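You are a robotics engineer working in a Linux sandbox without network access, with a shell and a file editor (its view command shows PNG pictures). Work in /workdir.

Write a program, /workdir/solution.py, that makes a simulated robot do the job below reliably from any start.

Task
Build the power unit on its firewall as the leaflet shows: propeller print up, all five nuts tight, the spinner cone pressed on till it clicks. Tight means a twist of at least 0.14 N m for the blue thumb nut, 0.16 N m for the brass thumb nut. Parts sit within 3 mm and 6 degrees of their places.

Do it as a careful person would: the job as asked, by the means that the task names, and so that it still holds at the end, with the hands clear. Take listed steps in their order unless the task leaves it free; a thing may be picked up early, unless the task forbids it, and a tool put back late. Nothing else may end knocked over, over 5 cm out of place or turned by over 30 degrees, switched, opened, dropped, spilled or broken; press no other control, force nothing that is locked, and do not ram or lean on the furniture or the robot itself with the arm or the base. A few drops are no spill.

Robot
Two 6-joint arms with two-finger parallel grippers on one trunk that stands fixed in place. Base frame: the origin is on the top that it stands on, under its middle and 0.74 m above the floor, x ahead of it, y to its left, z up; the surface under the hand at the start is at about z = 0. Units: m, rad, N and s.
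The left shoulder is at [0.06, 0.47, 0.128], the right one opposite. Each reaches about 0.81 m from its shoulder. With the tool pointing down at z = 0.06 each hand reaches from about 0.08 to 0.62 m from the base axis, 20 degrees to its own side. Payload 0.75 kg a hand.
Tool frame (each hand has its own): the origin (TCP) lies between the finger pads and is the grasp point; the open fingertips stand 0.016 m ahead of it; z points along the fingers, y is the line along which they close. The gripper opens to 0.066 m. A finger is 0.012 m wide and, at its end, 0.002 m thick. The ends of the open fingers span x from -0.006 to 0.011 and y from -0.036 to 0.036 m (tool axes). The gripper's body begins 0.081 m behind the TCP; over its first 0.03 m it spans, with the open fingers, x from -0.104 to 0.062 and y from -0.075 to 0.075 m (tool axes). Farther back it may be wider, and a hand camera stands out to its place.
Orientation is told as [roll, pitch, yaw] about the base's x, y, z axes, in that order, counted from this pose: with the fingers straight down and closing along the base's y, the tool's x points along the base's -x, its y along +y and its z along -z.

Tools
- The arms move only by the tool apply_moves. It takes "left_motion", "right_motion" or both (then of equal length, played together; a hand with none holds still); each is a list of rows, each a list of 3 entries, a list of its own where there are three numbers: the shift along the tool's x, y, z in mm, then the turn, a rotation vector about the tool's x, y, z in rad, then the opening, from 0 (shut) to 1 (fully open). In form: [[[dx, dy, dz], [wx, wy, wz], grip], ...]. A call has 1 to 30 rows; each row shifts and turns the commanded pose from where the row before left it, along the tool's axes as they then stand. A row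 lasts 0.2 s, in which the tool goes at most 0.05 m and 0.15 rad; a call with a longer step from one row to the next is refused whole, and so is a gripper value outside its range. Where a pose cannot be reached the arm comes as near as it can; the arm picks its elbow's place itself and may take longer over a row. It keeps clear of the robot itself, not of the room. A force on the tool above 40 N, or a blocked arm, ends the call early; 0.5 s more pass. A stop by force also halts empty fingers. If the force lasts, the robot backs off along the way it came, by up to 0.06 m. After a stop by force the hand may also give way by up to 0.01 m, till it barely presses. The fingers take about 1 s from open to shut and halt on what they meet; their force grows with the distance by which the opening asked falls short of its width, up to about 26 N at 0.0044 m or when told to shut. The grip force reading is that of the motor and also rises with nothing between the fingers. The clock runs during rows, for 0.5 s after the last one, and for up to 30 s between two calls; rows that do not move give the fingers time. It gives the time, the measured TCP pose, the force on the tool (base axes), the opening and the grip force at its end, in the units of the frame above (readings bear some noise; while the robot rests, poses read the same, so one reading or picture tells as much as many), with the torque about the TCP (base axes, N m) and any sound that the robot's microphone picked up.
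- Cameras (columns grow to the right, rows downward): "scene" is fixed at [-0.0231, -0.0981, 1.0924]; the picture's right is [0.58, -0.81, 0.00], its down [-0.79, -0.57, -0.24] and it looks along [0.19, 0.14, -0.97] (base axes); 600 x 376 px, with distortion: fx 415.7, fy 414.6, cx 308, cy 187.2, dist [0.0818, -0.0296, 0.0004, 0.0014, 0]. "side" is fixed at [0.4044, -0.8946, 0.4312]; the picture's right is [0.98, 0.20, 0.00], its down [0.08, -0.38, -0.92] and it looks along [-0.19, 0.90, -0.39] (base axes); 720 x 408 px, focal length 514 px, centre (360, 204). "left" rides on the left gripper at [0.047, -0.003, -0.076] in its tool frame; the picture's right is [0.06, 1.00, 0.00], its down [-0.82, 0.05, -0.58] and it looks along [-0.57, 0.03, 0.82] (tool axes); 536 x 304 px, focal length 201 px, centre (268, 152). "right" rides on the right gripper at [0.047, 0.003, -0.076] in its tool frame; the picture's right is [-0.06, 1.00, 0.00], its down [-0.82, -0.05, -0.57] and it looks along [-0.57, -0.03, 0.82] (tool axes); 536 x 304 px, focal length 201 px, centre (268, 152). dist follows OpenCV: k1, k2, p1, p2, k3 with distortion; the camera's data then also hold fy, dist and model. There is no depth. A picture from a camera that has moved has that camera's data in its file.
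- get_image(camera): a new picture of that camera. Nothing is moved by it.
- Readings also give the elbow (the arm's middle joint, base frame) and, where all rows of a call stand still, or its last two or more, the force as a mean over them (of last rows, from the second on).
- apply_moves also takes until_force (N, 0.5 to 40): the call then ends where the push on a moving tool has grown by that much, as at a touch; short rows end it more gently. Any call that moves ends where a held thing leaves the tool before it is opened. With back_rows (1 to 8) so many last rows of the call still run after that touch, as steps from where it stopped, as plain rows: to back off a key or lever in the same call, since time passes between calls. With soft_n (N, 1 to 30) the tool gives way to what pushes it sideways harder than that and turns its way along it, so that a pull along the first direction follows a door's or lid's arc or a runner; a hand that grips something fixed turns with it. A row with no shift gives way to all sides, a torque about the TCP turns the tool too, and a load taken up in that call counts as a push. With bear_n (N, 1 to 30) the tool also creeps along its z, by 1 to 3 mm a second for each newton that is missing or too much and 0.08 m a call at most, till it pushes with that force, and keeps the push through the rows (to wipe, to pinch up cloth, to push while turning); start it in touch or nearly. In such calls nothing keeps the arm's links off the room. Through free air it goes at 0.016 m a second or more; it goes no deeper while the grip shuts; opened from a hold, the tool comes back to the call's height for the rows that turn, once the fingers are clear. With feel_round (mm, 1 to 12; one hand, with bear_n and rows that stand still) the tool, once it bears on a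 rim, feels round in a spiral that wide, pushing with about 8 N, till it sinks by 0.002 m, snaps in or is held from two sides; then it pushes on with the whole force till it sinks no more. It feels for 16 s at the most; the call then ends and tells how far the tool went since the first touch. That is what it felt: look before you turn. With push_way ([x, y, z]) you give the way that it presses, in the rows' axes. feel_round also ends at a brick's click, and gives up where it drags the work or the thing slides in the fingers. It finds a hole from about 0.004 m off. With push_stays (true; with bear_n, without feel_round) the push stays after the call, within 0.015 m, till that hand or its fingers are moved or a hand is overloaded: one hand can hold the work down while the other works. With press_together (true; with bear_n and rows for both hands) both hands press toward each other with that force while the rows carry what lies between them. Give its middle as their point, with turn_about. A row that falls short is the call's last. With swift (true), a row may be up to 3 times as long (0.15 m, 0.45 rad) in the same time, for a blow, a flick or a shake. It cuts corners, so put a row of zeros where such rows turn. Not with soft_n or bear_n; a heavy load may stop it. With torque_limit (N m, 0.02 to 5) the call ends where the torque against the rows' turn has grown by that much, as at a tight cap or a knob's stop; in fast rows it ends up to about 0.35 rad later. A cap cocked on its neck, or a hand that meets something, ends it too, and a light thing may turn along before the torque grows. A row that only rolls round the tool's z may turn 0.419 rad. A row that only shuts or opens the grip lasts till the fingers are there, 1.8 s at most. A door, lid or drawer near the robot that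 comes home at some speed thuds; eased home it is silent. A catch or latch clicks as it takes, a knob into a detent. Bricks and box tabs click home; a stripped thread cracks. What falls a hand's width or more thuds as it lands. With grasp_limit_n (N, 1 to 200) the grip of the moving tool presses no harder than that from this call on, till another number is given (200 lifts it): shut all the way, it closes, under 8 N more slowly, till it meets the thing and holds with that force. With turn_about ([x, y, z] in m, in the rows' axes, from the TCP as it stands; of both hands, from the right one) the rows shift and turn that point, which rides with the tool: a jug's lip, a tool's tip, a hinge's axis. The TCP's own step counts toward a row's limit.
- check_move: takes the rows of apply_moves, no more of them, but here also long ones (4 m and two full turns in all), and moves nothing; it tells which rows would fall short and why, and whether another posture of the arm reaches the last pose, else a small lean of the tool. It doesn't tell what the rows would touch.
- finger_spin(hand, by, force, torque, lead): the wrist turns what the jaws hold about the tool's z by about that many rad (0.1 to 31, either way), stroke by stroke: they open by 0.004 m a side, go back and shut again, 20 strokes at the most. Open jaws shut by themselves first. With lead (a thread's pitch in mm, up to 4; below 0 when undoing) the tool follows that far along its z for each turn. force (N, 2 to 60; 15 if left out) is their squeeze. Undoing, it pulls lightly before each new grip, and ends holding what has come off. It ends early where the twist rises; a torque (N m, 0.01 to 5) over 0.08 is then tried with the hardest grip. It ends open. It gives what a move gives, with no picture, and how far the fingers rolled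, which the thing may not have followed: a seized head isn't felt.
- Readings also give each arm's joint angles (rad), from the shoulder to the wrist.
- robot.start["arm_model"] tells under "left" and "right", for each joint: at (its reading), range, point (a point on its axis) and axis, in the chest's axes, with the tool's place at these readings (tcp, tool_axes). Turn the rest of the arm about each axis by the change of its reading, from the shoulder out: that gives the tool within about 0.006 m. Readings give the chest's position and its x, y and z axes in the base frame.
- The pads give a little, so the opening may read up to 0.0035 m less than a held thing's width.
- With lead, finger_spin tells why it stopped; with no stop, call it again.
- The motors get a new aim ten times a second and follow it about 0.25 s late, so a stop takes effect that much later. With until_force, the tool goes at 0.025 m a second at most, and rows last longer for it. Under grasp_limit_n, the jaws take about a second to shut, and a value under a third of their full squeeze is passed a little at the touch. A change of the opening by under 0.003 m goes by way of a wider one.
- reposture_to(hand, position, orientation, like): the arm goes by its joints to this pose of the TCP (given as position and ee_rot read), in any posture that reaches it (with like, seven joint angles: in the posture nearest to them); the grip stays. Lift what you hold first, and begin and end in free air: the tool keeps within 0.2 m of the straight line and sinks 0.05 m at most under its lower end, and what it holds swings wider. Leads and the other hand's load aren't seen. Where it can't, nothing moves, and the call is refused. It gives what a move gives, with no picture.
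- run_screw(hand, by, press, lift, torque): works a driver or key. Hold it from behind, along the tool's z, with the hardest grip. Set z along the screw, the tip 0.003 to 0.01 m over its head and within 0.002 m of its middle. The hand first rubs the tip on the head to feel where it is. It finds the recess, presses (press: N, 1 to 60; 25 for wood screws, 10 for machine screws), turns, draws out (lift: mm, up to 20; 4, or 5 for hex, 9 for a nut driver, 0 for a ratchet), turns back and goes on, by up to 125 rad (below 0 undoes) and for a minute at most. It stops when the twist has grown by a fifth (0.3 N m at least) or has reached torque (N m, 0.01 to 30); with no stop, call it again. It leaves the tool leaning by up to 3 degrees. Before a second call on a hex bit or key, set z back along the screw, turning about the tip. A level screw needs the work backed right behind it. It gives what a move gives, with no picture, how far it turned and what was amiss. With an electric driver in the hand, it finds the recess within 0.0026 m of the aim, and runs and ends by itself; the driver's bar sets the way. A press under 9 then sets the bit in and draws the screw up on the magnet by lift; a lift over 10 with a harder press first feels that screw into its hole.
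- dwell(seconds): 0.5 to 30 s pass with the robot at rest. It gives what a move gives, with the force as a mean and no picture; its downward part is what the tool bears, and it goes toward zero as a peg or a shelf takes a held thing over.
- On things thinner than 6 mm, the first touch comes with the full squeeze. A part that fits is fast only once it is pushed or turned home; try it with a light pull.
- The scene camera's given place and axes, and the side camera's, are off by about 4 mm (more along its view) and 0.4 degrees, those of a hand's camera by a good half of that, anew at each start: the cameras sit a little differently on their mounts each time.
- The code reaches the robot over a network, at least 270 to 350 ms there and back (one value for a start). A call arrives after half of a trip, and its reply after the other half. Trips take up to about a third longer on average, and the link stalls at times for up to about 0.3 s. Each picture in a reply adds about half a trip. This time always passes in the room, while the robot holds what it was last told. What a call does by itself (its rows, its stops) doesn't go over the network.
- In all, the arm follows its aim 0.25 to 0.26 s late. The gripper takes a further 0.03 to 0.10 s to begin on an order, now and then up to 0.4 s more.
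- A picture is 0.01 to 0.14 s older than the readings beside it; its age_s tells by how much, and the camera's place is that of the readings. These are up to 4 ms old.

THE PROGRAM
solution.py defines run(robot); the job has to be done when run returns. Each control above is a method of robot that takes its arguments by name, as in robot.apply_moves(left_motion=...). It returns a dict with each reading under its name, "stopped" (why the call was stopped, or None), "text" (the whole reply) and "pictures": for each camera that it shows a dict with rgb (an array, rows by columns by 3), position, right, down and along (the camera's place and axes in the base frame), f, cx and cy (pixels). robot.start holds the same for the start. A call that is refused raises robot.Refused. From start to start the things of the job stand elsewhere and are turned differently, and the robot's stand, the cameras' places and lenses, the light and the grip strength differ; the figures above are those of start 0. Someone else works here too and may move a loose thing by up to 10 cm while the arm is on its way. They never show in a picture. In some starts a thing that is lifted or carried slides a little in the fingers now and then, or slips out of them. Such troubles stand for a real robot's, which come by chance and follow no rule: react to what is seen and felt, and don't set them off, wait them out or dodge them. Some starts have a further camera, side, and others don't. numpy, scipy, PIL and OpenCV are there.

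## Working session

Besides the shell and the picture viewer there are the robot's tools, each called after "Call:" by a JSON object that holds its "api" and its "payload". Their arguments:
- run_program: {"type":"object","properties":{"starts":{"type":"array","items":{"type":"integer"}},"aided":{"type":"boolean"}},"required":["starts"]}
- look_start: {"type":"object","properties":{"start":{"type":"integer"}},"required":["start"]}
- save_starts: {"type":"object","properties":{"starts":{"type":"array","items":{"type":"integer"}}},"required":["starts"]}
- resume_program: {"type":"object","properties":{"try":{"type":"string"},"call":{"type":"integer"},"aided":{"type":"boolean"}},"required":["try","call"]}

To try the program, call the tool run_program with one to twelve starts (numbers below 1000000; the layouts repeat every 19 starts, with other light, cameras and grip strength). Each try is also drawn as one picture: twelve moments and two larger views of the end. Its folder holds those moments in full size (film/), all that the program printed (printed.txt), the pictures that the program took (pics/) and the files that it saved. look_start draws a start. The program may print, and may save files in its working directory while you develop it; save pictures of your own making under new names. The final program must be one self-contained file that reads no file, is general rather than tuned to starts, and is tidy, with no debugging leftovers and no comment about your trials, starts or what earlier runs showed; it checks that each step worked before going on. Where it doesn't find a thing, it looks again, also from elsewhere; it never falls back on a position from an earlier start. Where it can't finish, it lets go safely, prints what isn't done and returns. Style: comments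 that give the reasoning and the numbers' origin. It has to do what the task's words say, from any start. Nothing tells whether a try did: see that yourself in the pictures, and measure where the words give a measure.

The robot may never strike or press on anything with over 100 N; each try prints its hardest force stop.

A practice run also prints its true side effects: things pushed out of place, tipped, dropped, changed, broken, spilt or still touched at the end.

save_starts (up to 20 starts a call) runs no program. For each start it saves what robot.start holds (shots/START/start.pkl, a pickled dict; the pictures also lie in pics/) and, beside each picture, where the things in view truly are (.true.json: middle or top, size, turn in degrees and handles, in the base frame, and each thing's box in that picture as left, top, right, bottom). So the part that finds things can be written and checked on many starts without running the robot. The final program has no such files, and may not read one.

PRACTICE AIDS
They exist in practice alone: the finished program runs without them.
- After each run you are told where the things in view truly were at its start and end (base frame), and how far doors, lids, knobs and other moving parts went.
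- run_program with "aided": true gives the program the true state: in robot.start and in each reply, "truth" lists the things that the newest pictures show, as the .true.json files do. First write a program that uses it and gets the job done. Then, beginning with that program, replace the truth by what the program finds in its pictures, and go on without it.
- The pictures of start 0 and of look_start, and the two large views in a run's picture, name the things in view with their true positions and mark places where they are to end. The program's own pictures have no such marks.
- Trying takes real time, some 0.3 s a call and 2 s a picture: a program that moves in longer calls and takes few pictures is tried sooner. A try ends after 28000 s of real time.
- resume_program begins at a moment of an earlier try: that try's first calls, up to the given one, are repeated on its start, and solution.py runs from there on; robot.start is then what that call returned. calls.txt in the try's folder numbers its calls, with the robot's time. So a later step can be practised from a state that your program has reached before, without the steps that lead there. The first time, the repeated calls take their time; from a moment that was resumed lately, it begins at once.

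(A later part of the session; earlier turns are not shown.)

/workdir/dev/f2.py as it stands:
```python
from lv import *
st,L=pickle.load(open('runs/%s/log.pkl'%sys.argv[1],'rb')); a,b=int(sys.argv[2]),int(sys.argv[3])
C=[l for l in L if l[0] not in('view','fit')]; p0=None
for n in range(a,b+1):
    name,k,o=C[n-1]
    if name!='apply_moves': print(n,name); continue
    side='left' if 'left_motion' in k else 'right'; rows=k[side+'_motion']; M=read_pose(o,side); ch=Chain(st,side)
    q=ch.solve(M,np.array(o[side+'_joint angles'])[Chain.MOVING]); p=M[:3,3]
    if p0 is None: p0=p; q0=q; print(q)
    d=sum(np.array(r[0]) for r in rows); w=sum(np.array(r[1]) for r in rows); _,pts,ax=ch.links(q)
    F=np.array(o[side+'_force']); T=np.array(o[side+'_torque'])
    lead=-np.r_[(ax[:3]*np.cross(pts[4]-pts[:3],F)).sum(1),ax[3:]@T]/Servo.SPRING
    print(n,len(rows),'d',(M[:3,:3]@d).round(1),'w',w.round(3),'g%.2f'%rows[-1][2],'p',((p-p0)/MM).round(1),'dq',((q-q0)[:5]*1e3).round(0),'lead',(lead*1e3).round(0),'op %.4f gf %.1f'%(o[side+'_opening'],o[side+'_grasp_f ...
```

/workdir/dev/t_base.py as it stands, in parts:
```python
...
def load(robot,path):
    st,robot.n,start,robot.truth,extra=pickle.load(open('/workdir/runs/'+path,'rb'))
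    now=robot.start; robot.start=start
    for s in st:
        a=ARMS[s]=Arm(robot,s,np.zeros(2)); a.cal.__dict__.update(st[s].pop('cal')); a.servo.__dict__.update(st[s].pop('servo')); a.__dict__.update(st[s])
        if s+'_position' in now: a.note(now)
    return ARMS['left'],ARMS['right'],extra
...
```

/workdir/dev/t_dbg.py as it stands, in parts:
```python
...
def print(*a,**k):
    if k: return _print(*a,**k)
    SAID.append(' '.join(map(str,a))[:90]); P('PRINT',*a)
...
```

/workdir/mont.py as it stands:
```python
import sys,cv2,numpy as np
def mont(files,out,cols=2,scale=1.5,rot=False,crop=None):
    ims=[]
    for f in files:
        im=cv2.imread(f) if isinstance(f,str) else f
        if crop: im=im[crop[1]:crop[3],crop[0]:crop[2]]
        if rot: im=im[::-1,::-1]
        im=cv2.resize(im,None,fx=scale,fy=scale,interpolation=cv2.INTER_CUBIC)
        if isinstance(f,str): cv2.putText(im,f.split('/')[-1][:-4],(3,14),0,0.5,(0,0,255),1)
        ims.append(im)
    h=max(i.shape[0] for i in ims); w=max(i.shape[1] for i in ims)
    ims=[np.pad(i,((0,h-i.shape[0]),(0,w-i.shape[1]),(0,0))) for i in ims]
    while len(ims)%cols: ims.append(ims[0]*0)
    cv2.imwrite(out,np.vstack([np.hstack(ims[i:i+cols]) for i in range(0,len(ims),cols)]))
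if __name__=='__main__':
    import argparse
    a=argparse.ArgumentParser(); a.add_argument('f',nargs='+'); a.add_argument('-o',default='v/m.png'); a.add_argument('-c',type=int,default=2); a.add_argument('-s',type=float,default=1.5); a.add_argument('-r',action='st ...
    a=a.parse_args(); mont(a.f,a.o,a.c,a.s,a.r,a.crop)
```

```bash
cd /workdir && python3 dev/f2.py 015_start77 289 318 | cut -c1-200; python3 dev/f2.py 015_start90 440 480 | cut -c1-200
```

```text
[ 0.17 -0.53  2.11 -0.02  1.54 -0.02]
289 19 d [-342.5  342.7  117.4] w [-0.11  0.3  -0.86] g0.48 p [0. 0. 0.] dq [0. 0. 0. 0. 0.] lead [ -0. -16.   6.   1.   1.  -3.] op 0.0322 gf 0.0 
290 19 d [ -4.7 487.3 -88.5] w [-0.06 -0.01 -0.61] g0.48 p [ 147.7 -427.9  -91.7] dq [  760.  1439. -1629.    62.    79.] lead [ 2. 17. -1.  0.  3.  1.] op 0.0316 gf 0.0 
291 4 d [-0.5 -0.3  3.8] w [-0.   -0.04 -0.  ] g0.48 p [ 148.4 -427.1 -110.6] dq [  760.  1427. -1543.    62.     7.] lead [ -1. -27.   0.   0.  -3.  -1.] op 0.0316 gf 0.1 
292 get_image
293 3 d [-0.5 -0.  -9.6] w [0. 0. 0.] g0.48 p [ 147.5 -427.3 -120.4] dq [  763.  1410. -1477.    58.   -44.] lead [ -0. -23.   2.  -0.  -3.  -2.] op 0.0316 gf 0.1 
294 2 d [ 1.1 -0.4 -4.6] w [0. 0. 0.] g0.48 p [ 146.9 -426.6 -124.1] dq [  765.  1407. -1460.    57.   -61.] lead [  0. -27.   2.  -1.  -4.  -2.] op 0.0316 gf 0.0 
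295 2 d [-0.2 -0.6  0.5] w [0. 0. 0.] g0.48 p [ 146.5 -427.  -124. ] dq [  765.  1403. -1453.    56.   -64.] lead [  3. -26.   2.  -1.  -4.  -1.] op 0.0316 gf 0.1 
296 1 d [  0.1   0.6 -10. ] w [0.   0.02 0.  ] g0.48 p [ 146.4 -427.2 -122.8] dq [  765.  1402. -1454.    57.   -61.] lead [ 1. -6. -2.  0. -3. -2.] op 0.0316 gf 0.1 
297 1 d [0. 0. 0.] w [0. 0. 0.] g0.38 p [ 146.5 -427.  -119.1] dq [  764.  1401. -1463.    58.   -53.] lead [ 1. -6. -7.  0.  3.  1.] op 0.0246 gf 0.0 
298 8 d [0. 0. 0.] w [ 0.    0.   -2.92] g0.38 p [ 147.4 -425.  -117.9] dq [  764.  1400. -1466.    60.   -62.] lead [ 4. -4.  3. -1. -4.  2.] op 0.0246 gf 0.1 
299 1 d [0. 0. 0.] w [0. 0. 0.] g0.00 p [ 146.9 -425.9 -117.6] dq [  764.  1400. -1466.    60.   -57.] lead [-1. 27.  1.  0.  3. -2.] op 0.0182 gf 32.8 
300 14 d [0. 0. 0.] w [0.  0.  5.6] g0.00 p [ 147.3 -426.1 -118.5] dq [  764.  1397. -1458.    60.   -64.] lead [-1.  6. -0. -0.  2.  3.] op 0.0181 gf 33.0 
301 1 d [-0.1 -0.8 -0.5] w [-0.    0.   -0.01] g0.00 p [ 147.3 -426.  -118.5] dq [  763.  1399. -1461.    61.   -62.] lead [ 1.  1.  5.  1. -3. -1.] op 0.0181 gf 33.1 
302 1 d [0. 0. 0.] w [0. 0. 0.] g0.38 p [ 147.3 -426.1 -118.6] dq [  763.  1398. -1460.    62.   -63.] lead [-2.  1.  3.  0.  1.  1.] op 0.0251 gf 0.2 
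303 14 d [0. 0. 0.] w [ 0.    0.   -5.59] g0.38 p [ 147.2 -426.8 -122.8] dq [  763.  1400. -1449.    59.   -70.] lead [-0. -1.  6.  0. -3. -2.] op 0.0251 gf 0.0 
304 1 d [0. 0. 0.] w [0. 0. 0.] g0.00 p [ 146.9 -426.6 -122.8] dq [  763.  1400. -1450.    61.   -69.] lead [  1. -13.  -1.   0.  -2.  -1.] op 0.0183 gf 33.2 
305 14 d [0. 0. 0.] w [0.  0.  5.6] g0.00 p [ 146.9 -427.2 -122.8] dq [  763.  1396. -1442.    61.   -73.] lead [-2. -9. -9.  0.  6.  4.] op 0.0182 gf 33.2 
306 1 d [ 0.  -0.3 -0.7] w [-0.    0.   -0.01] g0.00 p [ 147.  -427.1 -122.8] dq [  762.  1397. -1444.    62.   -72.] lead [-1.  4.  1. -0.  2. -0.] op 0.0182 gf 33.0 
307 1 d [0. 0. 0.] w [0. 0. 0.] g0.38 p [ 147.  -427.1 -122.7] dq [  762.  1397. -1444.    61.   -72.] lead [ 3. -9.  0.  0. -0. -1.] op 0.0252 gf 0.1 
308 14 d [0. 0. 0.] w [ 0.    0.   -5.59] g0.38 p [ 146.5 -428.3 -126.5] dq [  763.  1398. -1435.    58.   -75.] lead [  3. -10.   0.   0.  -1.   1.] op 0.0252 gf 0.1 
309 1 d [0. 0. 0.] w [0. 0. 0.] g0.00 p [ 146.2 -427.4 -126.4] dq [  764.  1398. -1434.    60.   -78.] lead [ -1. -20.  -1.   0.  -4.  -2.] op 0.0183 gf 32.9 
310 14 d [0. 0. 0.] w [0.  0.  5.6] g0.00 p [ 146.5 -428.3 -127.1] dq [  763.  1400. -1435.    60.   -74.] lead [-1. -7.  4.  0. -5.  0.] op 0.0183 gf 32.6 
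311 1 d [ 0.2  0.3 -0.4] w [-0.    0.   -0.01] g0.00 p [ 146.5 -428.3 -127.1] dq [  763.  1399. -1435.    59.   -75.] lead [  3. -19.  -0.  -1.  -5.  -3.] op 0.0183 gf 32.9 
312 1 d [0. 0. 0.] w [0. 0. 0.] g0.38 p [ 146.6 -428.1 -127. ] dq [  763.  1398. -1433.    60.   -77.] lead [  2. -13.   1.   0.  -4.   1.] op 0.0253 gf 0.0 
313 14 d [0. 0. 0.] w [ 0.    0.   -5.59] g0.38 p [ 147.  -427.3 -122.4] dq [  763.  1394. -1439.    58.   -75.] lead [ 1. -1. -1.  0. -1.  1.] op 0.0253 gf 0.0 
314 1 d [0. 0. 0.] w [0. 0. 0.] g0.00 p [ 147.3 -427.1 -121.7] dq [  763.  1396. -1446.    59.   -71.] lead [-0.  3.  0. -0. -1. -2.] op 0.0183 gf 33.1 
315 14 d [0. 0. 0.] w [0.   0.   5.61] g0.00 p [ 146.7 -426.8 -122.1] dq [  764.  1389. -1430.    59.   -84.] lead [-1.  4.  0. -0. -1.  4.] op 0.0182 gf 32.9 
316 1 d [ 0.2 -0.2 -0.5] w [ 0.    0.   -0.02] g0.00 p [ 146.8 -426.7 -122.1] dq [  763.  1391. -1434.    61.   -82.] lead [ 2.  9.  9.  1. -4. -3.] op 0.0181 gf 33.1 
317 1 d [0. 0. 0.] w [0. 0. 0.] g0.38 p [ 146.6 -427.3 -118.1] dq [  762.  1385. -1437.    63.   -75.] lead [-3.  2. -6. -0.  4.  1.] op 0.0251 gf 0.2 
318 14 d [0. 0. 0.] w [ 0.    0.   -5.58] g0.38 p [ 147.4 -427.2 -118.8] dq [  763.  1387. -1438.    59.   -77.] lead [ 1.  3.  3. -1. -3. -2.] op 0.0251 gf 0.0 
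[ 0.17 -0.53  2.1   0.03  1.57  0.02]
440 18 d [-373.6 -234.9  101.7] w [ 0.02 -0.02  1.14] g0.48 p [0. 0. 0.] dq [0. 0. 0. 0. 0.] lead [ -1. -12.   8.  -1.  -2.   1.] op 0.0320 gf 0.1 
441 18 d [-172.7 -437.7 -108.8] w [0.   0.06 1.4 ] g0.48 p [160.4 456.7 -98.5] dq [  710.  1419. -1573.    -4.   152.] lead [-1. 10. -3. -1.  2. -2.] op 0.0324 gf 0.1 
442 4 d [-1.8 -0.5  3.6] w [-0.02 -0.03 -0.  ] g0.48 p [ 159.8  456.4 -117.2] dq [  711.  1406. -1486.    -5.    83.] lead [  1. -27.   1.   0.  -4.   3.] op 0.0324 gf 0.1 
443 get_image
444 3 d [-0.5  0.1 -9.4] w [0. 0. 0.] g0.48 p [ 158.6  456.7 -126.4] dq [  712.  1392. -1428.    -4.    38.] lead [  2. -24.   3.   0.  -4.   1.] op 0.0324 gf 0.1 
445 2 d [ 0.2 -0.1 -5. ] w [0. 0. 0.] g0.48 p [ 158.7  456.7 -130.2] dq [  712.  1392. -1415.    -4.    25.] lead [ -1. -31.   1.   1.  -3.   0.] op 0.0324 gf 0.0 
446 2 d [ 0.4 -0.9  0.4] w [0. 0. 0.] g0.48 p [ 158.6  456.6 -129.9] dq [  712.  1392. -1416.    -4.    26.] lead [ -0. -25.  -4.  -0.   1.   0.] op 0.0324 gf 0.1 
447 2 d [ 0.4 -0.8 -2.7] w [0. 0. 0.] g0.48 p [ 158.5  456.1 -129.2] dq [  713.  1391. -1417.    -3.    26.] lead [ 2. -9. -5.  0. -1.  3.] op 0.0324 gf 0.0 
448 1 d [-0.8  1.9 -7.4] w [ 0.01  0.01 -0.  ] g0.48 p [ 158.7  455.5 -129.6] dq [  712.  1392. -1417.    -1.    23.] lead [ 2. -5.  3.  1. -2.  2.] op 0.0324 gf 0.0 
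449 1 d [0. 0. 0.] w [0. 0. 0.] g0.38 p [ 158.3  455.9 -129.2] dq [  712.  1390. -1415.    -1.    24.] lead [ 2. -6. -6. -0.  4.  3.] op 0.0253 gf 0.1 
450 9 d [0. 0. 0.] w [ 0.    0.   -3.42] g0.38 p [ 158.   455.3 -128.9] dq [  712.  1389. -1413.     1.    20.] lead [ 0. -4.  4. -0. -4.  0.] op 0.0253 gf 0.0 
451 1 d [0. 0. 0.] w [0. 0. 0.] g0.00 p [ 157.8  455.5 -129.6] dq [  712.  1389. -1411.     2.    20.] lead [-0. 14.  1. -0.  4. -1.] op 0.0182 gf 33.8 
452 14 d [0. 0. 0.] w [0.  0.  5.6] g0.00 p [ 158.1  455.6 -128.9] dq [  713.  1388. -1412.    -1.    20.] lead [ 0.  6.  7.  2. -5. -2.] op 0.0182 gf 33.3 
453 1 d [ 0.1  0.3 -0.2] w [-0.    0.   -0.01] g0.00 p [ 158.1  455.6 -128.8] dq [  713.  1388. -1413.    -1.    21.] lead [  1. -13.  -2.   0.  -1.   1.] op 0.0182 gf 33.6 
454 1 d [0. 0. 0.] w [0. 0. 0.] g0.38 p [ 158.1  455.6 -128.7] dq [  713.  1388. -1413.    -1.    21.] lead [-0. -6. -2. -0.  2. -0.] op 0.0253 gf 0.1 
455 14 d [0. 0. 0.] w [ 0.    0.   -5.59] g0.38 p [ 158.4  455.  -130. ] dq [  713.  1389. -1410.    -1.    15.] lead [-0. -6.  1. -0.  1.  0.] op 0.0253 gf 0.1 
456 1 d [0. 0. 0.] w [0. 0. 0.] g0.00 p [ 157.9  455.4 -130. ] dq [  713.  1389. -1410.    -0.    18.] lead [-0.  3. -4.  0.  6.  3.] op 0.0179 gf 32.9 
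457 14 d [0. 0. 0.] w [0.  0.  5.6] g0.00 p [ 157.8  455.4 -130.6] dq [  715.  1390. -1409.    -4.    18.] lead [ 1. -8.  4. -1. -2.  0.] op 0.0179 gf 33.3 
458 1 d [ 0.   0.3 -1. ] w [-0.    0.   -0.01] g0.00 p [ 157.8  455.4 -130.6] dq [  713.  1387. -1404.    -1.    13.] lead [-0. 16. 12.  1. -5.  2.] op 0.0179 gf 33.6 
459 1 d [0. 0. 0.] w [0. 0. 0.] g0.38 p [ 157.7  455.4 -130.5] dq [  714.  1386. -1403.    -1.    12.] lead [  1. -12.  -5.  -0.   4.   4.] op 0.0248 gf 0.1 
460 14 d [0. 0. 0.] w [ 0.    0.   -5.59] g0.38 p [ 157.6  455.1 -130.8] dq [  713.  1386. -1402.     1.    10.] lead [-1. -5. -5. -0.  4.  1.] op 0.0248 gf 0.1 
461 1 d [0. 0. 0.] w [0. 0. 0.] g0.00 p [ 157.9  455.5 -130.2] dq [  713.  1385. -1401.     1.    11.] lead [-1.  8. -3. -0.  4.  1.] op 0.0182 gf 33.2 
462 14 d [0. 0. 0.] w [0.  0.  5.6] g0.00 p [ 157.8  455.4 -130.9] dq [  713.  1386. -1402.     1.    11.] lead [  1. -11.  -1.  -1.  -2.  -0.] op 0.0182 gf 33.0 
463 1 d [ 0.1  0.2 -0.5] w [-0.    0.   -0.01] g0.00 p [ 157.8  455.4 -130.9] dq [  713.  1384. -1398.     1.     8.] lead [-1. -7.  0.  0. -2. -3.] op 0.0182 gf 32.9 
464 1 d [0. 0. 0.] w [0. 0. 0.] g0.38 p [ 157.8  455.5 -129.5] dq [  713.  1384. -1402.     1.    12.] lead [-0. -2. -6.  0.  3. -2.] op 0.0251 gf 0.0 
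465 14 d [0. 0. 0.] w [ 0.    0.   -5.59] g0.38 p [ 157.7  455.4 -132. ] dq [  713.  1385. -1396.     2.     6.] lead [  0. -12.   1.   0.  -1.   1.] op 0.0251 gf 0.0 
466 1 d [0. 0. 0.] w [0. 0. 0.] g0.00 p [ 157.9  455.7 -131.8] dq [  712.  1384. -1394.     2.     5.] lead [  1.  -5. -10.   0.   7.   4.] op 0.0179 gf 33.1 
467 14 d [0. 0. 0.] w [0.  0.  5.6] g0.00 p [ 157.9  455.5 -132.5] dq [  712.  1386. -1396.     1.     6.] lead [-3. -8.  4.  1. -5. -3.] op 0.0179 gf 33.2 
468 1 d [-0.3  0.1 -0.9] w [ 0.    0.   -0.01] g0.00 p [ 157.9  455.6 -132.5] dq [  713.  1384. -1393.    -1.     3.] lead [ 1.  7. -2.  1.  3.  0.] op 0.0179 gf 32.8 
469 1 d [0. 0. 0.] w [0. 0. 0.] g0.38 p [ 157.3  456.  -132.4] dq [  713.  1385. -1394.     0.     8.] lead [  2. -12.  -7.  -0.   4.   1.] op 0.0248 gf 0.2 
470 14 d [0. 0. 0.] w [ 0.    0.   -5.59] g0.38 p [ 157.2  456.6 -136.4] dq [  713.  1385. -1382.     0.    -2.] lead [ 1. -1. -4. -0.  3. -2.] op 0.0248 gf 0.1 
471 1 d [0. 0. 0.] w [0. 0. 0.] g0.00 p [ 157.6  456.7 -136.1] dq [  713.  1385. -1383.    -2.    -2.] lead [-3. -3.  0. -0.  0.  4.] op 0.0182 gf 33.4 
472 14 d [0. 0. 0.] w [0.  0.  5.6] g0.00 p [ 156.2  456.5 -136.5] dq [  715.  1385. -1381.    -2.     0.] lead [-1.  4. -1.  1.  2.  0.] op 0.0182 gf 32.9 
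473 1 d [ 0.4 -0.1 -0.2] w [-0.    0.   -0.01] g0.00 p [ 156.2  456.6 -136.5] dq [  714.  1384. -1379.    -0.    -1.] lead [ 1.  9. -1. -1.  2.  4.] op 0.0182 gf 32.6 
474 1 d [0. 0. 0.] w [0. 0. 0.] g0.38 p [ 157.   456.3 -135.5] dq [  714.  1385. -1384.    -1.     0.] lead [-0. -4. -5. -1.  3.  0.] op 0.0253 gf 0.0 
475 14 d [0. 0. 0.] w [ 0.    0.   -5.59] g0.38 p [ 157.2  456.5 -136.8] dq [  713.  1383. -1376.    -1.    -8.] lead [ -2. -15.  -7.   1.   4.   3.] op 0.0253 gf 0.0 
476 1 d [0. 0. 0.] w [0. 0. 0.] g0.00 p [ 157.2  456.3 -135.9] dq [  713.  1384. -1381.     0.    -4.] lead [-3. -7. -9.  1.  4. -2.] op 0.0184 gf 32.8 
477 14 d [0. 0. 0.] w [0.  0.  5.6] g0.00 p [ 156.8  456.3 -136.4] dq [  713.  1386. -1382.     2.    -1.] lead [ -4. -17. -14.  -1.   5.  -3.] op 0.0184 gf 33.4 
478 1 d [-0.  -0.2 -1.3] w [-0.    0.   -0.01] g0.00 p [ 156.8  456.3 -136.4] dq [  713.  1386. -1383.     2.    -1.] lead [-2.  5.  1. -1. -2.  3.] op 0.0182 gf 32.9 
479 1 d [0. 0. 0.] w [0. 0. 0.] g0.38 p [ 157.   456.4 -136.2] dq [  713.  1387. -1386.    -0.     1.] lead [-0. -3. -2. -0. -2. -2.] op 0.0253 gf 0.0 
480 14 d [0. 0. 0.] w [ 0.    0.   -5.59] g0.38 p [ 157.6  455.9 -136.6] dq [  713.  1384. -1379.     0.    -9.] lead [  1. -15.   0.  -0.  -2.  -0.] op 0.0253 gf 0.1 
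```

```bash
cd /workdir && cat > dev/f5.py <<'E'
from lv import *
import glob,re,sys
for d in sorted(glob.glob('runs/%s_start*'%sys.argv[1])):
    st,L=pickle.load(open(d+'/log.pkl','rb'))
    if d.endswith('76'):
        for t in st['truth']: print(t)
    s0=[t for t in st['truth'] if 'stand' in t['name']][0]; last=None; out=[]
    for l in L:
        if l[0]=='view' and l[2]['truth']:
            for t in l[2]['truth']:
                if 'stand' in t['name']:
                    v=(*np.round((np.array(t['centre'])-s0['centre'])[:2]*1000).astype(int).tolist(),round(t['yaw']-s0['yaw']))
                    if v!=last: out.append('%d:%s'%(l[2]['n'],v))
                    last=v
    print(d[-2:],*out)
E
python3 dev/f5.py 015 2>&1 | cut -c1-260; cat src/e_room.py
```

```text
{'name': 'motor spacer', 'centre': [0.246, 0.132, 0.025], 'size': [0.013, 0.013, 0.025], 'yaw': 102.0, 'tilt': 0, 'foot_top_z': [0.012, 0.037]}
{'name': 'motor spacer', 'centre': [0.29, 0.3, 0.025], 'size': [0.013, 0.013, 0.025], 'yaw': 58.0, 'tilt': 0, 'foot_top_z': [0.012, 0.037]}
{'name': 'motor spacer', 'centre': [0.3, 0.368, 0.025], 'size': [0.013, 0.013, 0.025], 'yaw': -179.0, 'tilt': 0, 'foot_top_z': [0.012, 0.037]}
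{'name': 'motor spacer', 'centre': [0.17, 0.372, 0.025], 'size': [0.013, 0.013, 0.025], 'yaw': 148.0, 'tilt': 0, 'foot_top_z': [0.012, 0.037]}
{'name': 'electric motor', 'centre': [0.345, 0.21, 0.051], 'size': [0.09, 0.09, 0.078], 'yaw': -168.0, 'tilt': 0, 'foot_top_z': [0.012, 0.09]}
{'name': 'spinner backplate', 'centre': [0.217, -0.16, 0.024], 'size': [0.051, 0.051, 0.004], 'yaw': -90.0, 'tilt': 0, 'foot_top_z': [0.022, 0.026]}
{'name': 'wooden propeller', 'centre': [0.397, -0.27, 0.028], 'size': [0.28, 0.027, 0.011], 'yaw': -84.0, 'tilt': 0, 'foot_top_z': [0.022, 0.033]}
{'name': 'propeller washer', 'centre': [0.217, -0.245, 0.024], 'size': [0.022, 0.022, 0.003], 'yaw': -90.0, 'tilt': 0, 'foot_top_z': [0.022, 0.025]}
{'name': 'blue thumb nut', 'centre': [0.13, 0.196, 0.01], 'size': [0.02, 0.02, 0.012], 'yaw': 91.0, 'tilt': 90, 'foot_top_z': [-0.002, 0.021]}
{'name': 'blue thumb nut', 'centre': [0.201, 0.338, 0.018], 'size': [0.02, 0.02, 0.012], 'yaw': -13.0, 'tilt': 0, 'foot_top_z': [0.012, 0.024]}
{'name': 'blue thumb nut', 'centre': [0.436, 0.349, 0.018], 'size': [0.02, 0.02, 0.012], 'yaw': 168.0, 'tilt': 0, 'foot_top_z': [0.012, 0.024]}
{'name': 'blue thumb nut', 'centre': [0.427, 0.242, 0.018], 'size': [0.02, 0.02, 0.012], 'yaw': -144.0, 'tilt': 0, 'foot_top_z': [0.012, 0.024]}
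{'name': 'brass thumb nut', 'centre': [0.191, -0.38, 0.018], 'size': [0.025, 0.025, 0.012], 'yaw': 14.0, 'tilt': 0, 'foot_top_z': [0.012, 0.024]}
{'name': 'spinner cone', 'centre': [0.017, -0.271, 0.019], 'size': [0.049, 0.051, 0.056], 'yaw': 56.0, 'tilt': 118, 'foot_top_z': [-0.025, 0.063]}
{'name': 'firewall stand', 'centre': [0.327, -0.01, 0.044], 'size': [0.16, 0.14, 0.063], 'yaw': -90.0, 'tilt': 0, 'foot_top_z': [0.012, 0.075]}
{'name': 'power unit project board', 'centre': [0.307, -0.01, 0.014], 'size': [0.88, 0.33, 0.028], 'yaw': -90.0, 'tilt': 0, 'foot_top_z': [0.0, 0.028]}
76 4:(0, 0, 0) 488:(0, -1, 0) 577:(2, 1, 2) 856:(2, 0, 2)
77 4:(0, 0, 0) 325:(-1, -1, -1) 370:(-1, 0, 0) 389:(-1, 3, 2)
80 4:(0, 0, 0)
81 4:(0, 0, 0) 519:(-1, -1, 0) 531:(2, 3, -2) 542:(-1, 1, 1) 621:(-1, 0, 1) 647:(-1, 0, 0)
82 4:(0, 0, 0) 433:(8, 11, -2) 456:(7, 11, -2)
85 4:(0, 0, 0) 456:(1, 1, 1)
86 4:(0, 0, 0) 705:(-1, 0, 0)
88 4:(0, 0, 0) 629:(-1, 0, 0) 649:(-2, -1, 1) 899:(0, 0, 0)
89 4:(0, 0, 0) 529:(3, -4, 3) 541:(0, 1, 0)
90 4:(0, 0, 0) 519:(-1, 1, 0) 731:(0, 1, 0)
91 4:(0, 0, 0)
92 4:(0, 0, 0)
# ------------------------------------------------------------------------------------------------
# Keeping clear. A solid is a row: the middle and the half sides of an upright box, a radius that is
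# added round it sideways, and a padding added all round. That covers boxes, posts and balls.
# ------------------------------------------------------------------------------------------------
def box(low, high):
    return np.r_[np.add(low, high) / 2, np.subtract(high, low) / 2, 0, 0]


def post(xy, radius, top, padding=0.0):
    return np.r_[xy[:2], top / 2, 0, 0, top / 2, radius, padding]


def ball_solids(balls):
    return np.c_[balls[:, :3], np.zeros((len(balls), 4)), balls[:, 3]]


# A loose part may be moved unseen, so the hands travel above the tallest: the motor ends at 0.09 m.
HIGH = 0.1
CLUTTER = box((-1, -1, 0), (1, 1, HIGH - 0.017))


FLOORS = 4       # the first so many solids: the table, the board, the stand's base and the firewall


def fixed_solids(arms):
    solids = [box((-1, -1, -0.1), (1, 1, 0)), box((*(BOARD_MIDDLE - BOARD_HALF), 0), (*(BOARD_MIDDLE + BOARD_HALF), BOARD_TOP)),
              box((*-BASE_HALF, 0), (*BASE_HALF, BASE_TOP)), box((-PLY_HALF, -PLY_HALF, 0), (PLY_HALF, PLY_HALF, PLY_TOP))]
    solids += [box((0.36, -1, 0), (1, 1, 1)), box((-1, 0.635, 0), (1, 1, 1))]               # the walls
    solids += [post((0, side * 0.056), 0.012, 0.044) for side in (1, -1)]                   # the clamps
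    solids += [post(xy, 0.003, STUD_TOP) for xy in STUDS] + [post(xy, 0.003, 0.029) for xy in PEGS]
    solids += [post(xy, radius, top) for xy in RESTS for radius, top in ((0.009, REST_TOP), (0.003, 0.034))]
    # The leaflet leans back by 28 degrees; it may stand some centimetres to either side.
    solids += [box((0.165 + 0.53 * z, -0.28, z), (0.4, 0.28, z + 0.03)) for z in np.arange(0, 0.28, 0.03)]
    # The robot refuses to come within about 0.02 m of its own feet and of its mast, which leans back.
    for arm in arms:
        solids += [post(arm.shoulder, 0.068, 0.155, 0.028), post(arm.shoulder, 0.098, 0.018, 0.02)]
    mast = arms[0].cal.foot()[:3, 3]
    solids += [post(mast, 0.045, 0.04, 0.012), post(mast, 0.028, 0.1, 0.02), post(mast - 0.02 * EX, 0.025, 0.6, 0.02)]
    return np.array(solids)


def clearance(balls, solids):
    """The least gap between any of the balls (x, y, z, radius) and any of the solids."""
    def gaps(points, solids):
        out = np.maximum(abs(points[:, None] - solids[:, :3]) - solids[:, 3:6], 0)
        return np.hypot(np.maximum(np.hypot(out[..., 0], out[..., 1]) - solids[:, 6], 0), out[..., 2]) - solids[:, 7]
    low, high = balls[:, :3].min(0), balls[:, :3].max(0)
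    near = (abs(solids[:, :3] - (low + high) / 2) < (high - low) / 2 + solids[:, 3:6] + 0.06 + balls[:, 3].max()
            + solids[:, 6:].sum(1, keepdims=True)).all(1)
    return (gaps(balls[:, :3], solids[near]) - balls[:, 3:]).min(initial=0.06)


def hand_balls(width, load=np.zeros((0, 4))):
    """The hand and its load as balls in the tool frame. Their radii are the margin that the hand's
    pose calls for: 1.5 mm at the fingertips, and 2.5 degrees about them."""
    points = np.vstack([finger_points(width, 1), finger_points(width, -1), BODY])
    return np.vstack([np.c_[points, 0.0015 + 0.044 * length(points - TIP)], load])


def placed(M, balls):
    return np.c_[apply(M, balls[:, :3]), balls[:, 3]]


def arm_clearance(arm, q, balls, solids):
    """The gap of the hand's balls and of the arm at the joints q. The upper arm ends in a corner
    0.06 m behind the elbow, which is what comes nearest to a wall."""
    M, points, axes = arm.chain.links(q + arm.cal.offsets(q))
    corner = points[1] + turn(-0.2 * axes[1]) @ (points[2] - points[1])
    links = np.c_[[corner, points[2], points[3], (points[3] + points[4]) / 2, points[4]], np.full(5, 0.04)]
    foot = arm.cal.foot()
    return min(clearance(placed(foot @ M, balls), solids), clearance(placed(foot, links), solids))


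def route(arm, goal, balls, solids):
    """Joint angles to run through on the way to goal: the lowest way that keeps clear, so that
    what is carried has not far to fall. Both ends may lie nearer to things than the rest."""
    def lifted(q, z):
        M = arm.cal.tool(q)
        inward = unit((arm.shoulder - M[:3, 3]) * [1, 1, 0])
        for share in (0, 0.5, 1, 2, -0.5):
            rise = max(z - M[2, 3], 0)
            up = arm.joints(pose(rise * (EZ + share * inward)) @ M, q)
            if up is not None:
                return up
        return q

    def worst(knots):
        stations = np.concatenate([np.linspace(a, b, int(abs(b - a) @ REACH_PER_JOINT / 0.02) + 2)[1:]
                                   for a, b in zip([arm.q] + knots, knots)])
        from_ends = [np.maximum(0, abs(stations - end) @ REACH_PER_JOINT - 0.02) for end in (arm.q, goal)]
        wanted = np.minimum(0.015, np.minimum(ends[0] + 0.1 * from_ends[0], ends[1] + 0.1 * from_ends[1]))
        least = 0.0
        for q, gap in zip(stations, wanted):
            least = min(least, arm_clearance(arm, q, balls, solids) - gap)
            if least < best[0]:
                break
        return least

    ends = [min(arm_clearance(arm, q, balls, solids), 0.01) - 0.002 for q in (arm.q, goal)]
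    lowest = min(arm.cal.tool(q)[2, 3] for q in (arm.q, goal))
    ways = [lambda: [goal]] + [lambda z=z: [lifted(arm.q, z), lifted(goal, z), goal]
                               for z in np.arange(lowest + 0.03, 0.3, 0.035)]
    # Last resort: draw the arm in to a middling posture, and swing and roll it there.
    ways.append(lambda: [lifted(arm.q, 0.2)] + [np.r_[q[0], -0.25, 1.7, 0, 1.75, q[5]] for q in (arm.q, goal)]
                + [lifted(goal, 0.2), goal])
    best = -np.inf, None
    for way in ways:
        knots = way()
        best = max(best, (worst(knots), knots), key=lambda pair: pair[0])
        if best[0] >= 0:
            break
    if best[0] < -0.012:
        raise NoWay(f"no clear way for the {arm.side} arm")
    return best[1]


REACH_PER_JOINT = np.array([0.45, 0.45, 0.35, 0.2, 0.2, 0.12])      # the hand's travel per radian, about


def strain(q):
    """A cost for postures in which the arm is imprecise or has little room left."""
    return (6 * max(0.8 - q[2], 0) + 2 * max(q[2] - 2.2, 0) + 2 * max(0.7 - q[4], 0) + 2 * max(q[4] - 2, 0)
            + 0.3 * abs(q[3]) + 0.1 * abs(q[5]) + 2 * max(abs(q[5]) - 2.6, 0))


def viewpoints(arm, point, solids, distance, elevation=58 * DEG):
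    """Postures from which the camera sees the point between the open fingers, one for each side
    that allows it: (cost, the camera's bearing, joints)."""
    found, balls, all_solids = [], hand_balls(OPEN), np.vstack([solids, CLUTTER])
    for yaw in np.arange(0, 2 * np.pi, 30 * DEG):
        for extra, (farther, steeper, off_axis) in enumerate(
                [(0, 0, 32), (0, 0, 15), (0.03, 10, 38), (0.04, -12, 15), (0.07, 15, 38), (0.1, 0, 20)]):
            up = min(elevation + steeper * DEG, 85 * DEG)
            M = hand_pose(np.zeros(3), yaw, np.pi / 2 - up - off_axis * DEG)
            sight = np.sin(up) * EZ - np.cos(up) * heading(yaw)
            M[:3, 3] = point + (distance + farther) * sight - M[:3, :3] @ arm.cal.eye()[:3, 3]
            M = raised(M, max(HIGH - apply(M, TIP)[2], 0))
            q = arm.joints(M)
            if q is not None and arm_clearance(arm, q, balls, all_solids) > 0.008:
                blocked = clearance(np.c_[point + np.outer(np.arange(0.03, 0.2, 0.015), sight), np.zeros(12)], solids) < 0.004
                found.append((0.35 * extra + 0.5 * strain(q) + 2 * blocked, yaw, q))
                break
    return found
```

```bash
cd /workdir && cat src/d_view.py; sed -n 150,320p src/f_parts.py
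```

```text
# ------------------------------------------------------------------------------------------------
# Pictures. Each one is matched to the board's ruling and the firewall's edges to get its true pose.
# ------------------------------------------------------------------------------------------------
def sample(image, uv):
    """The image at fractional pixel positions, 0 outside it."""
    flat = uv.reshape(-1, 2).astype(np.float32)
    grid = np.vstack([flat, np.zeros((1024 - len(flat) % 1024, 2), np.float32)]).reshape(-1, 1024, 2)
    values = cv2.remap(image, grid, None, cv2.INTER_LINEAR)
    return values.reshape((-1,) + image.shape[2:])[:len(flat)].reshape(uv.shape[:-1] + image.shape[2:])


def blur(image, sigma):
    return cv2.GaussianBlur(image, (0, 0), sigma)


def peaks(profiles, offsets):
    """The place, to a fraction of a step, and the height of each row's maximum (0 at a row's end)."""
    i, k = profiles[:, 1:-1].argmax(1) + 1, np.arange(len(profiles))
    a, b, c = profiles[k, i - 1], profiles[k, i], profiles[k, i + 1]
    between = np.clip(0.5 * (a - c) / np.minimum(a - 2 * b + c, -1e-9), -0.5, 0.5)
    return offsets[i] + between * (offsets[1] - offsets[0]), b * ((b >= a) & (b >= c))


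def _ruling():
    """Points on the board's lines with the lines' directions, but for those under the stand."""
    rows = [(x, y, 0, 1) for x in np.arange(-3, 4) * GRID for y in np.arange(-0.43, 0.431, 0.01)]
    rows += [(x, y, 1, 0) for y in np.arange(-8, 9) * GRID for x in np.arange(-0.155, 0.156, 0.01)]
    rows = np.array(rows) + np.r_[BOARD_MIDDLE, 0, 0]
    rows = rows[(abs(rows[:, :2]) > BASE_HALF + 0.01).any(1)]
    return np.c_[rows[:, :2], np.full(len(rows), BOARD_TOP)], np.c_[rows[:, 2:], np.zeros(len(rows))]


def _ply_edges():
    """Points on the firewall's outline, anticlockwise, but for those under its two clamps."""
    points, ways = [], []
    for k in range(4):
        out, way = heading(k * np.pi / 2), heading((k + 1) * np.pi / 2)
        for s in np.arange(-0.048, 0.049, 0.004):
            if k % 2 == 0 or abs(s) > 0.014:
                points.append(out * PLY_HALF + way * s + PLY_TOP * EZ)
                ways.append(way)
    return np.array(points), np.array(ways)


RULING, PLY_EDGES = _ruling(), _ply_edges()


class View:
    """A hand camera's picture with the camera's true pose C."""

    def __init__(self, picture, C):
        self.rgb, self.C = picture["rgb"].astype(np.float32), C
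        self.f, self.centre = picture["f"], np.array([picture["cx"], picture["cy"]]) - 0.5
        self.size = np.array(self.rgb.shape[1::-1])
        self.hidden = np.zeros(self.rgb.shape[:2], np.uint8)

    def hide_fingers(self, tool, width):
        for side in (1, -1):
            outline = cv2.convexHull(self.project(apply(tool, finger_points(width, side))).astype(np.float32))
            cv2.fillConvexPoly(self.hidden, outline.round().astype(np.int32), 1)
        self.hidden = cv2.dilate(self.hidden, np.ones((5, 5), np.uint8))

    def project(self, points, C=None):
        C = self.C if C is None else C
        local = (points - C[:3, 3]) @ C[:3, :3]
        return local[..., :2] / np.maximum(local[..., 2:], 1e-3) * self.f + self.centre

    def ray(self, uv):
        local = (np.asarray(uv, float) - self.centre) / self.f
        return np.concatenate([local, np.ones(local.shape[:-1] + (1,))], -1) @ self.C[:3, :3].T

    def on_plane(self, uv, z):
        ray = self.ray(uv)
        return self.C[:3, 3] + ray * ((z - self.C[2, 3]) / np.minimum(ray[..., 2:], -1e-3))

    def shows(self, uv, margin=2):
        inside = ((uv > margin) & (uv < self.size - 1 - margin)).all(-1)
        at = np.clip(uv + 0.5, 0, self.size - 1).astype(int)
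        return inside & (self.hidden[at[..., 1], at[..., 0]] == 0)

    @cached_property
    def features(self):
        """Images, by name, that depend little on the light: the table and the board count as grey."""
        uv = np.mgrid[4:self.size[0]:8, 4:self.size[1]:8].reshape(2, -1).T
        xy, colours = self.on_plane(uv, 0)[:, :2], self.rgb[uv[:, 1], uv[:, 0]]
        grey = self.shows(uv) & (xy > WORK_AREA[0]).all(1) & (xy < WORK_AREA[1]).all(1) & (colours.min(1) > 45)
        r, g, b = cv2.split(blur(self.rgb, 0.5) / (np.median(colours[grey], axis=0) if grey.sum() > 30 else 130))
        light, window = np.log((r + g + b) / 3 + 0.15), np.ones((11, 11), np.uint8)
        return {"light": light, "dark": -light, "blue": (b - r) / (b + r + 0.15),
                "yellow": (g - b) / (g + b + 0.15), "red": (r - g) / (r + g + 0.15),
                "pit": cv2.morphologyEx(light, cv2.MORPH_BLACKHAT, window),
                "gleam": cv2.morphologyEx(light, cv2.MORPH_TOPHAT, window)}

    def across(self, image, points, ways, reach, along):
        """Profiles of the image across projected lines: those points that show, their pixels,
        the pixel normals (to the right of the way, seen from above), the offsets, the profiles."""
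        uv = self.project(points)
        keep = self.shows(uv) & (length(points - self.C[:3, 3]) < 0.55)
        points, uv = points[keep], uv[keep]
        tangent = unit(self.project(points + ways[keep] * MM) - uv)
        normal = np.c_[-tangent[:, 1], tangent[:, 0]]
        offsets = np.arange(-reach - 1, reach + 1.01, 0.5)
        grid = (uv[:, None, None] + offsets[:, None, None] * normal[:, None, None]
                + np.arange(-along, along + 1)[:, None] * tangent[:, None, None])
        return points, uv, normal, offsets, sample(image, grid).mean(2)


class BoardMatch:
    """Finds a view's camera pose from the ruling and the firewall, starting from a prediction."""

    def __init__(self, view):
        self.view = view
        # The ruling is thin, a few percent lighter than the grey board: a top-hat of the log image.
        grey = blur(np.log(view.rgb.mean(2) + 8), 0.8)
        lines = grey - cv2.morphologyEx(grey, cv2.MORPH_OPEN, np.ones((9, 9), np.uint8))
        smooth = np.log(blur(view.rgb, 1) + 8)
        tint = smooth - smooth.mean(2, keepdims=True)
        plain = (smooth.mean(2) > np.log(70)) & (abs(tint).max(2) < 0.15) & (view.hidden == 0)
        self.plain = cv2.erode(plain.astype(np.uint8), np.ones((7, 7), np.uint8))
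        self.lines = np.clip(lines - cv2.blur(lines, (15, 15)), -0.06, 0.06) * self.plain
        self.wood = blur(view.rgb[..., :2].mean(2) - view.rgb[..., 2], 0.6)

    def _matches(self, reach):
        points, uv, normal, offsets, profiles = self.view.across(self.lines, *RULING, reach, 4)
        where, height = peaks(profiles, offsets)
        keep = height > 0.008
        found = [points[keep], normal[keep], (uv + where[:, None] * normal)[keep], np.minimum(height[keep] / 0.03, 1)]
        points, uv, normal, offsets, profiles = self.view.across(self.wood, *PLY_EDGES, reach + 0.5, 2)
        where, height = peaks(profiles[:, :-2] - profiles[:, 2:], offsets[1:-1])
        keep = (height > 12) & self.view.shows(uv + (reach + 2) * normal) & self.view.shows(uv - (reach + 2) * normal)
        edges = [points[keep], normal[keep], (uv + where[:, None] * normal)[keep], np.ones(keep.sum())]
        return [np.concatenate(pair) for pair in zip(found, edges)]

    def _refine(self, C, predicted, firmness, reaches):
        view = self.view
        for reach in reaches:
            view.C = C
            points, normal, uv, weight = self._matches(reach)
            for _ in range(3):
                error = ((view.project(points, C) - uv) * normal).sum(1)
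                J = np.array([((view.project(points, nudged(C, d)) - uv) * normal).sum(1) - error
                              for d in 1e-5 * np.eye(6)]).T / 1e-5
                # 0.6 px of noise a point, and next to no say for points that are far off.
                W = weight / (1 + (error / max(reach / 2, 0.7)) ** 2) ** 2 / 0.6 ** 2
                information, slope = J.T @ (J * W[:, None]), J.T @ (W * error)
                step = -np.linalg.solve(information + firmness, slope + firmness @ difference(C, predicted))
                C = nudged(C, step)
        off = difference(C, predicted)
        support = (weight * np.exp(-2 * error ** 2)).sum()
        return support - min(off @ firmness @ off, 100) / 2, support, weight.sum(), C, information, slope + information @ step

    def _guesses(self, predicted, cov):
        """The likeliest of many poses drawn about the prediction, by a blurred copy of the lines."""
        view = self.view
        soft = blur(np.maximum(self.lines, 0), 1.5)
        soft = (soft - cv2.blur(soft, (17, 17))) * self.plain
        edge = length(np.dstack([cv2.Sobel(blur(self.wood, 1.5), -1, *d) for d in ((1, 0), (0, 1))]))
        edge = np.minimum(edge / 100, 1) * 0.02
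        draws = np.random.default_rng(0).multivariate_normal(np.zeros(6), cov, 2500, method="eigh")
        poses = np.array([nudged(predicted, x) for x in draws])
        scores = np.zeros(len(poses))
        for image, points in ((soft, RULING[0][::2]), (edge, PLY_EDGES[0][::2])):
            points = points[(abs(view.project(points, predicted) - view.centre) < view.centre + 20).all(1)]
            local = (points - poses[:, None, :3, 3]) @ poses[:, :3, :3]
            scores += sample(image, local[..., :2] / np.maximum(local[..., 2:], 1e-3) * view.f + view.centre).sum(1)
        return list(poses[np.argsort(-scores)[:6]])

    def fit(self, predicted, cov, guesses=None):
        """Sets the view's pose; gives what Calibration.add needs, or None if the match is poor."""
        firmness = np.linalg.inv(cov)
        sure = np.sqrt(np.trace(cov[:3, :3])) / 0.15 + np.sqrt(np.trace(cov[3:, 3:])) < 3 / self.view.f
        if sure:
            fits = [self._refine(predicted, predicted, firmness, (3, 2, 1.5))]
        else:
            guesses = guesses or [predicted] + self._guesses(predicted, cov)
            fits = [self._refine(C, predicted, firmness, (6, 4, 3, 2, 1.5)) for C in guesses]
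        _, support, total, C, information, slope = max(fits, key=lambda fit: fit[0])
        self.quality = sure, support, total
        good = support > (15 if sure else 70) and support > 0.65 * total
        self.view.C = C if good else predicted
        return (C, information, slope) if good else None

    def first_fit(self, predicted, cov):
        """As fit, while the stand's place is not yet known: the ruling repeats, so the search starts
        from a square of wood in a dark frame."""
        view, step = self.view, 0.004
        axis = np.arange(-0.3, 0.3, step)
        plane = np.stack(np.meshgrid(axis, axis, [PLY_TOP], indexing="ij"), -1)[:, :, 0]
        wood = sample(np.clip(self.wood / (view.rgb.mean(2) + 20) * 5 - 0.5, 0, 1), view.project(plane))
        inner, outer = int(2 * PLY_HALF / step) | 1, int(0.14 / step) | 1
        fill = cv2.blur(wood, (inner, inner))
        score = fill - (cv2.blur(wood, (outer, outer)) * outer ** 2 - fill * inner ** 2) / (outer ** 2 - inner ** 2)
        if score.max() < 0.45:
            return None
        C = nudged(predicted, np.r_[-plane[np.unravel_index(score.argmax(), score.shape)][:2], 0, 0, 0, 0])
        orbit = np.vstack([np.cross(np.eye(3), C[:3, 3] - PLY_TOP * EZ).T, np.eye(3)])    # round the firewall
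        spread = orbit @ orbit.T * 0.045 ** 2 + np.diag([0.003] * 3 + [0.002] * 3) ** 2
        return self.fit(predicted, cov, [C] + self._guesses(C, spread))


            ends = np.r_[0, np.cumsum(sides)]
            count = int(np.clip(ends[-1] / 2.5, 12, 60))
            i, t = np.divmod(np.interp((np.arange(count) + 0.5) / count * ends[-1], ends, np.arange(len(ends))), 1)
            i = i.astype(int)
            points = points[i] + t[:, None] * (points[i + 1] - points[i])
            at, normals = view.project(apply(P, points)), normals[i]
            keep = view.shows(at + 1.5 * normals) & view.shows(at - 1.5 * normals)
            for other, _, corners, out, _ in hulls:
                if other is not piece and other.face == piece.face == 0:
                    keep &= ((at + normals) @ out.T - (corners[:-1] * out).sum(1)).max(1) > 0
            if keep.any():
                yield piece, points[keep], at[keep], normals[keep]


# merit: edge points found less a share of those missed; shares: the share found, for each view that
# has the part in sight; cov: of the pose of its middle.
Fit = namedtuple("Fit", "pose merit shares cov")


def fit_part(kind, prior, cov, views, reaches=(0.004, 0.002, 0, 0), guess=None):
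    """Fits a part to the edges in the views, given a prior pose with the covariance of the shift and
    turn of its middle. Edges are sought within each of the reaches (m) in turn, 1.5 px at least."""
    start, firmness = prior @ kind.middle, np.linalg.inv(cov)
    M = start if guess is None else guess @ kind.middle
    for reach in reaches:
        P = M @ inverse(kind.middle)
        rows, merit, shares = [np.zeros((0, 9))], 0.0, []
        for view in views:
            span = max(1.5, reach * view.f / length(M[:3, 3] - view.C[:3, 3]))
            offsets = np.arange(-np.ceil(span) - 1.5, np.ceil(span) + 1.6, 0.5)
            found = []
            for piece, points, uv, normals in outline(kind, P, view):
                profiles = sample(view.features[piece.feature], uv[:, None] + offsets[:, None] * normals[:, None])
                steps = (profiles[:, :-4] - profiles[:, 4:]) / piece.step
                error, height = peaks((abs(steps) if piece.either else steps) / (1 + (offsets[2:-2] / span) ** 2 / 4), offsets[2:-2])
                strength = np.clip(height, 0, 1)
                world = apply(P, points)
                local = (world - view.C[:3, 3]) @ view.C[:3, :3]
                slope = np.c_[normals, -(normals * local[:, :2]).sum(1) / local[:, 2]] * view.f / local[:, 2:] @ view.C[:3, :3].T
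                rows.append(np.c_[slope, np.cross(world - M[:3, 3], slope), error, strength ** 2, np.full(len(uv), span)])
                found.append(strength * np.exp(-error ** 2))
            found = np.concatenate(found + [[]])
            if len(found) >= 10:
                merit += max((found - 0.3).sum(), 0)
                shares.append(found.mean())
        J, (error, weight, span) = np.split(np.vstack(rows), [6], axis=1)[0], np.vstack(rows)[:, 6:].T
        step = np.zeros(6)
        for _ in range(3):
            # 1 px of noise a point, as neighbours err alike, and next to no say for those far off.
            W = weight / (1 + ((J @ step - error) / (0.7 * span)) ** 2) ** 2
            H = J.T @ (J * W[:, None]) + firmness
            step = np.linalg.solve(H, J.T @ (W * error) - firmness @ difference(M, start))
        M = nudged(M, step)
    return Fit(M @ inverse(kind.middle), merit, np.array(shares), np.linalg.inv(H))


def tilt_of(P):
    return np.arccos(np.clip(P[2, 2], -1, 1))


def on_floor(kind, xy, R, floor):
    """The pose in which a part with the axes R has its middle over xy and touches a level floor."""
    return pose(np.r_[xy[:2] - (R @ kind.middle[:3, 3])[:2], floor - (kind.points @ R[2]).min()], R)


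LEVEL = np.diag([0.01, 0.01, 0.00012, 0.2 * DEG, 0.2 * DEG, 0.5]) ** 2     # of a part that stands flat
LOOSE = np.diag([0.01, 0.01, 0.004, 0.3, 0.3, 0.5]) ** 2


def best_fit(kind, guesses, views):
    """The best fit from several (pose, covariance). Only the likeliest few are seen through."""
    wide = min(0.004 + 0.15 * kind.radius, 0.012)
    rough = [(fit_part(kind, P, cov, views, (wide, wide / 2, 0.002)), P, cov) for P, cov in guesses]
    rough.sort(key=lambda item: -item[0].merit)
    return max((fit_part(kind, P, cov, views, (0.003, 0.002, 0, 0), fit.pose) for fit, P, cov in rough[:3]),
               key=lambda fit: fit.merit)


def streak(P, view):
    """How much brighter than its sides and ends the glint along a lying spacer is (log of the light)."""
    side = unit(np.cross(P[:3, 2], P[:3, 3] - view.C[:3, 3]))
    line = apply(P, np.outer(np.r_[-6, 3:23:3, 31] * MM, EZ))
    light = sample(view.features["light"], view.project(line + np.arange(-9, 10)[:, None, None] * MM * side))
    along, beyond = light[:, 1:-1], light[5:-5, [0, -1]].max(1)
    return np.minimum(np.median(along[5:-5] - np.maximum(along[:-10], along[10:]), axis=1), along[5:-5].mean(1) - beyond).max()


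def recognise(kind, xy, views):
    """How a part of this kind lies near xy, if there is one. It counts as lying on the level unless
    leaning explains the pictures clearly better."""
    floors = set(floor_at(np.r_[xy[:2], 0] + np.vstack([ring(0, 0, 1), ring(0.009, 0, 8)])))
    steps = int(kind.radius / 0.009) + 3
    spins = [turn(2 * np.pi / kind.symmetry * k / steps * EZ) for k in range(steps)] if kind.symmetry else [np.eye(3)]

    def attitudes(tilt):
        ways = [0] if tilt == 180 else range(0, 180 if kind.reversible and tilt == 90 else 360, 30 if kind.reversible else 45)
        return [turn(way * DEG * EZ) @ turn(tilt * DEG * EY) @ R for way in ways for R in spins[::2]]

    def rolling(R):
        return LEVEL + np.outer(*[np.r_[0, 0, 0, 0.5 * R[:, 2]]] * 2) + np.diag([0, 0, 0.0004, DEG, DEG, 0]) ** 2 * (abs(R[2, 2]) < 0.9)

    best = best_fit(kind, [(on_floor(kind, xy, R, z), LEVEL) for z in floors for R in spins], views)
    if kind.resting:
        other = best_fit(kind, [(on_floor(kind, xy, R, z), rolling(R)) for z in floors
                                for tilt in kind.resting for R in attitudes(tilt)], views)
        best = max(best, other, key=lambda fit: fit.merit)
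    if kind.leaning and REST_TOP not in floors:
        other = best_fit(kind, [(best.pose, LOOSE)] + [(on_floor(kind, xy, R, min(floors)), LOOSE)
                                                       for tilt in kind.leaning for R in attitudes(tilt)], views)
        if other.merit > 1.1 * best.merit + 2 and other.pose[:3, 2] @ best.pose[:3, 2] < np.cos(4 * DEG):
            best = other
    if kind is SPACER and abs(best.pose[2, 2]) < 0.5 and views:
        # Its sides mirror the table and hardly show, which the glint makes up for.
        best = best._replace(shares=best.shares + np.clip(np.mean([streak(best.pose, view) for view in views]), 0, 0.3))
    return best


SURE = 0.58      # parts that are there show 0.6 to 0.95 of their edges; other things 0.5 at most


def sureness(fit):
    """The share of its edges found in the better half of the views; others may be blocked."""
    return np.sort(fit.shares)[len(fit.shares) // 2 - (len(fit.shares) == 2):].mean() if len(fit.shares) else 0.0


def clue_places(kind, views):
    """Places at which the views show a clue to this kind of part, the most steadily seen first."""
    places = []
    for view in views:
        for clue in kind.clues:
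            mask = (view.features[clue.feature] > clue.level) & (view.hidden == 0)
            _, _, stats, middles = cv2.connectedComponentsWithStats(mask.astype(np.uint8))
            points = view.on_plane(middles[1:], clue.height * MM)
            for floor in (BOARD_TOP, BASE_TOP, PLY_TOP):
                higher = view.on_plane(middles[1:], floor + clue.height * MM)
                points = np.where(floor_at(higher)[:, None] >= floor, higher, points)
            sight = points - view.C[:3, 3]
            depth = sight @ view.C[:3, 2]
            area = stats[1:, 4] * (depth / view.f / MM) ** 2 * depth / length(sight)
            keep = (area > clue.least) & (area < clue.most) & (length(sight) < 0.42) & (unit(sight)[:, 2] < -0.5)
            places += list(points[keep & (points[:, :2] > WORK_AREA[0]).all(1) & (points[:, :2] < WORK_AREA[1]).all(1), :2])
    places, groups = np.array(places).reshape(-1, 2), []
    near = length(places[:, None] - places) < 0.005 + 0.3 * kind.radius
    while near.any():
        group = near[near.sum(1).argmax()].copy()
        groups.append(np.r_[np.median(places[group], axis=0), BOARD_TOP, group.sum()])
        near[group], near[:, group] = False, False
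    groups = np.array(groups).reshape(-1, 4)
    chances = sum(view.shows(view.project(groups[:, :3])) & (length(groups[:, :3] - view.C[:3, 3]) < 0.42) for view in views)
    return [group[:2] for group in groups[np.argsort(-groups[:, 3] / (chances + 2))]]


def best_views(views, point, count=4):
    """The views that have a point in plain sight: near ones first, and from different sides."""
    def cost(view):
        sight = point - view.C[:3, 3]
        return length(sight) * (2 + unit(sight)[2] + sum(max(unit(sight) @ way - 0.85, 0) * 3 for way in ways))

    left = [view for view in views if (point - view.C[:3, 3]) @ view.C[:3, 2] > 0.03
            and length(point - view.C[:3, 3]) < 0.45 and view.shows(view.project(point + ring(0.004, 0, 4)), 4).all()]
    chosen, ways = [], []
    while left and len(chosen) < count:
        chosen.append(min(left, key=cost))
        left.remove(chosen[-1])
        ways.append(unit(point - chosen[-1].C[:3, 3]))
    return chosen
```

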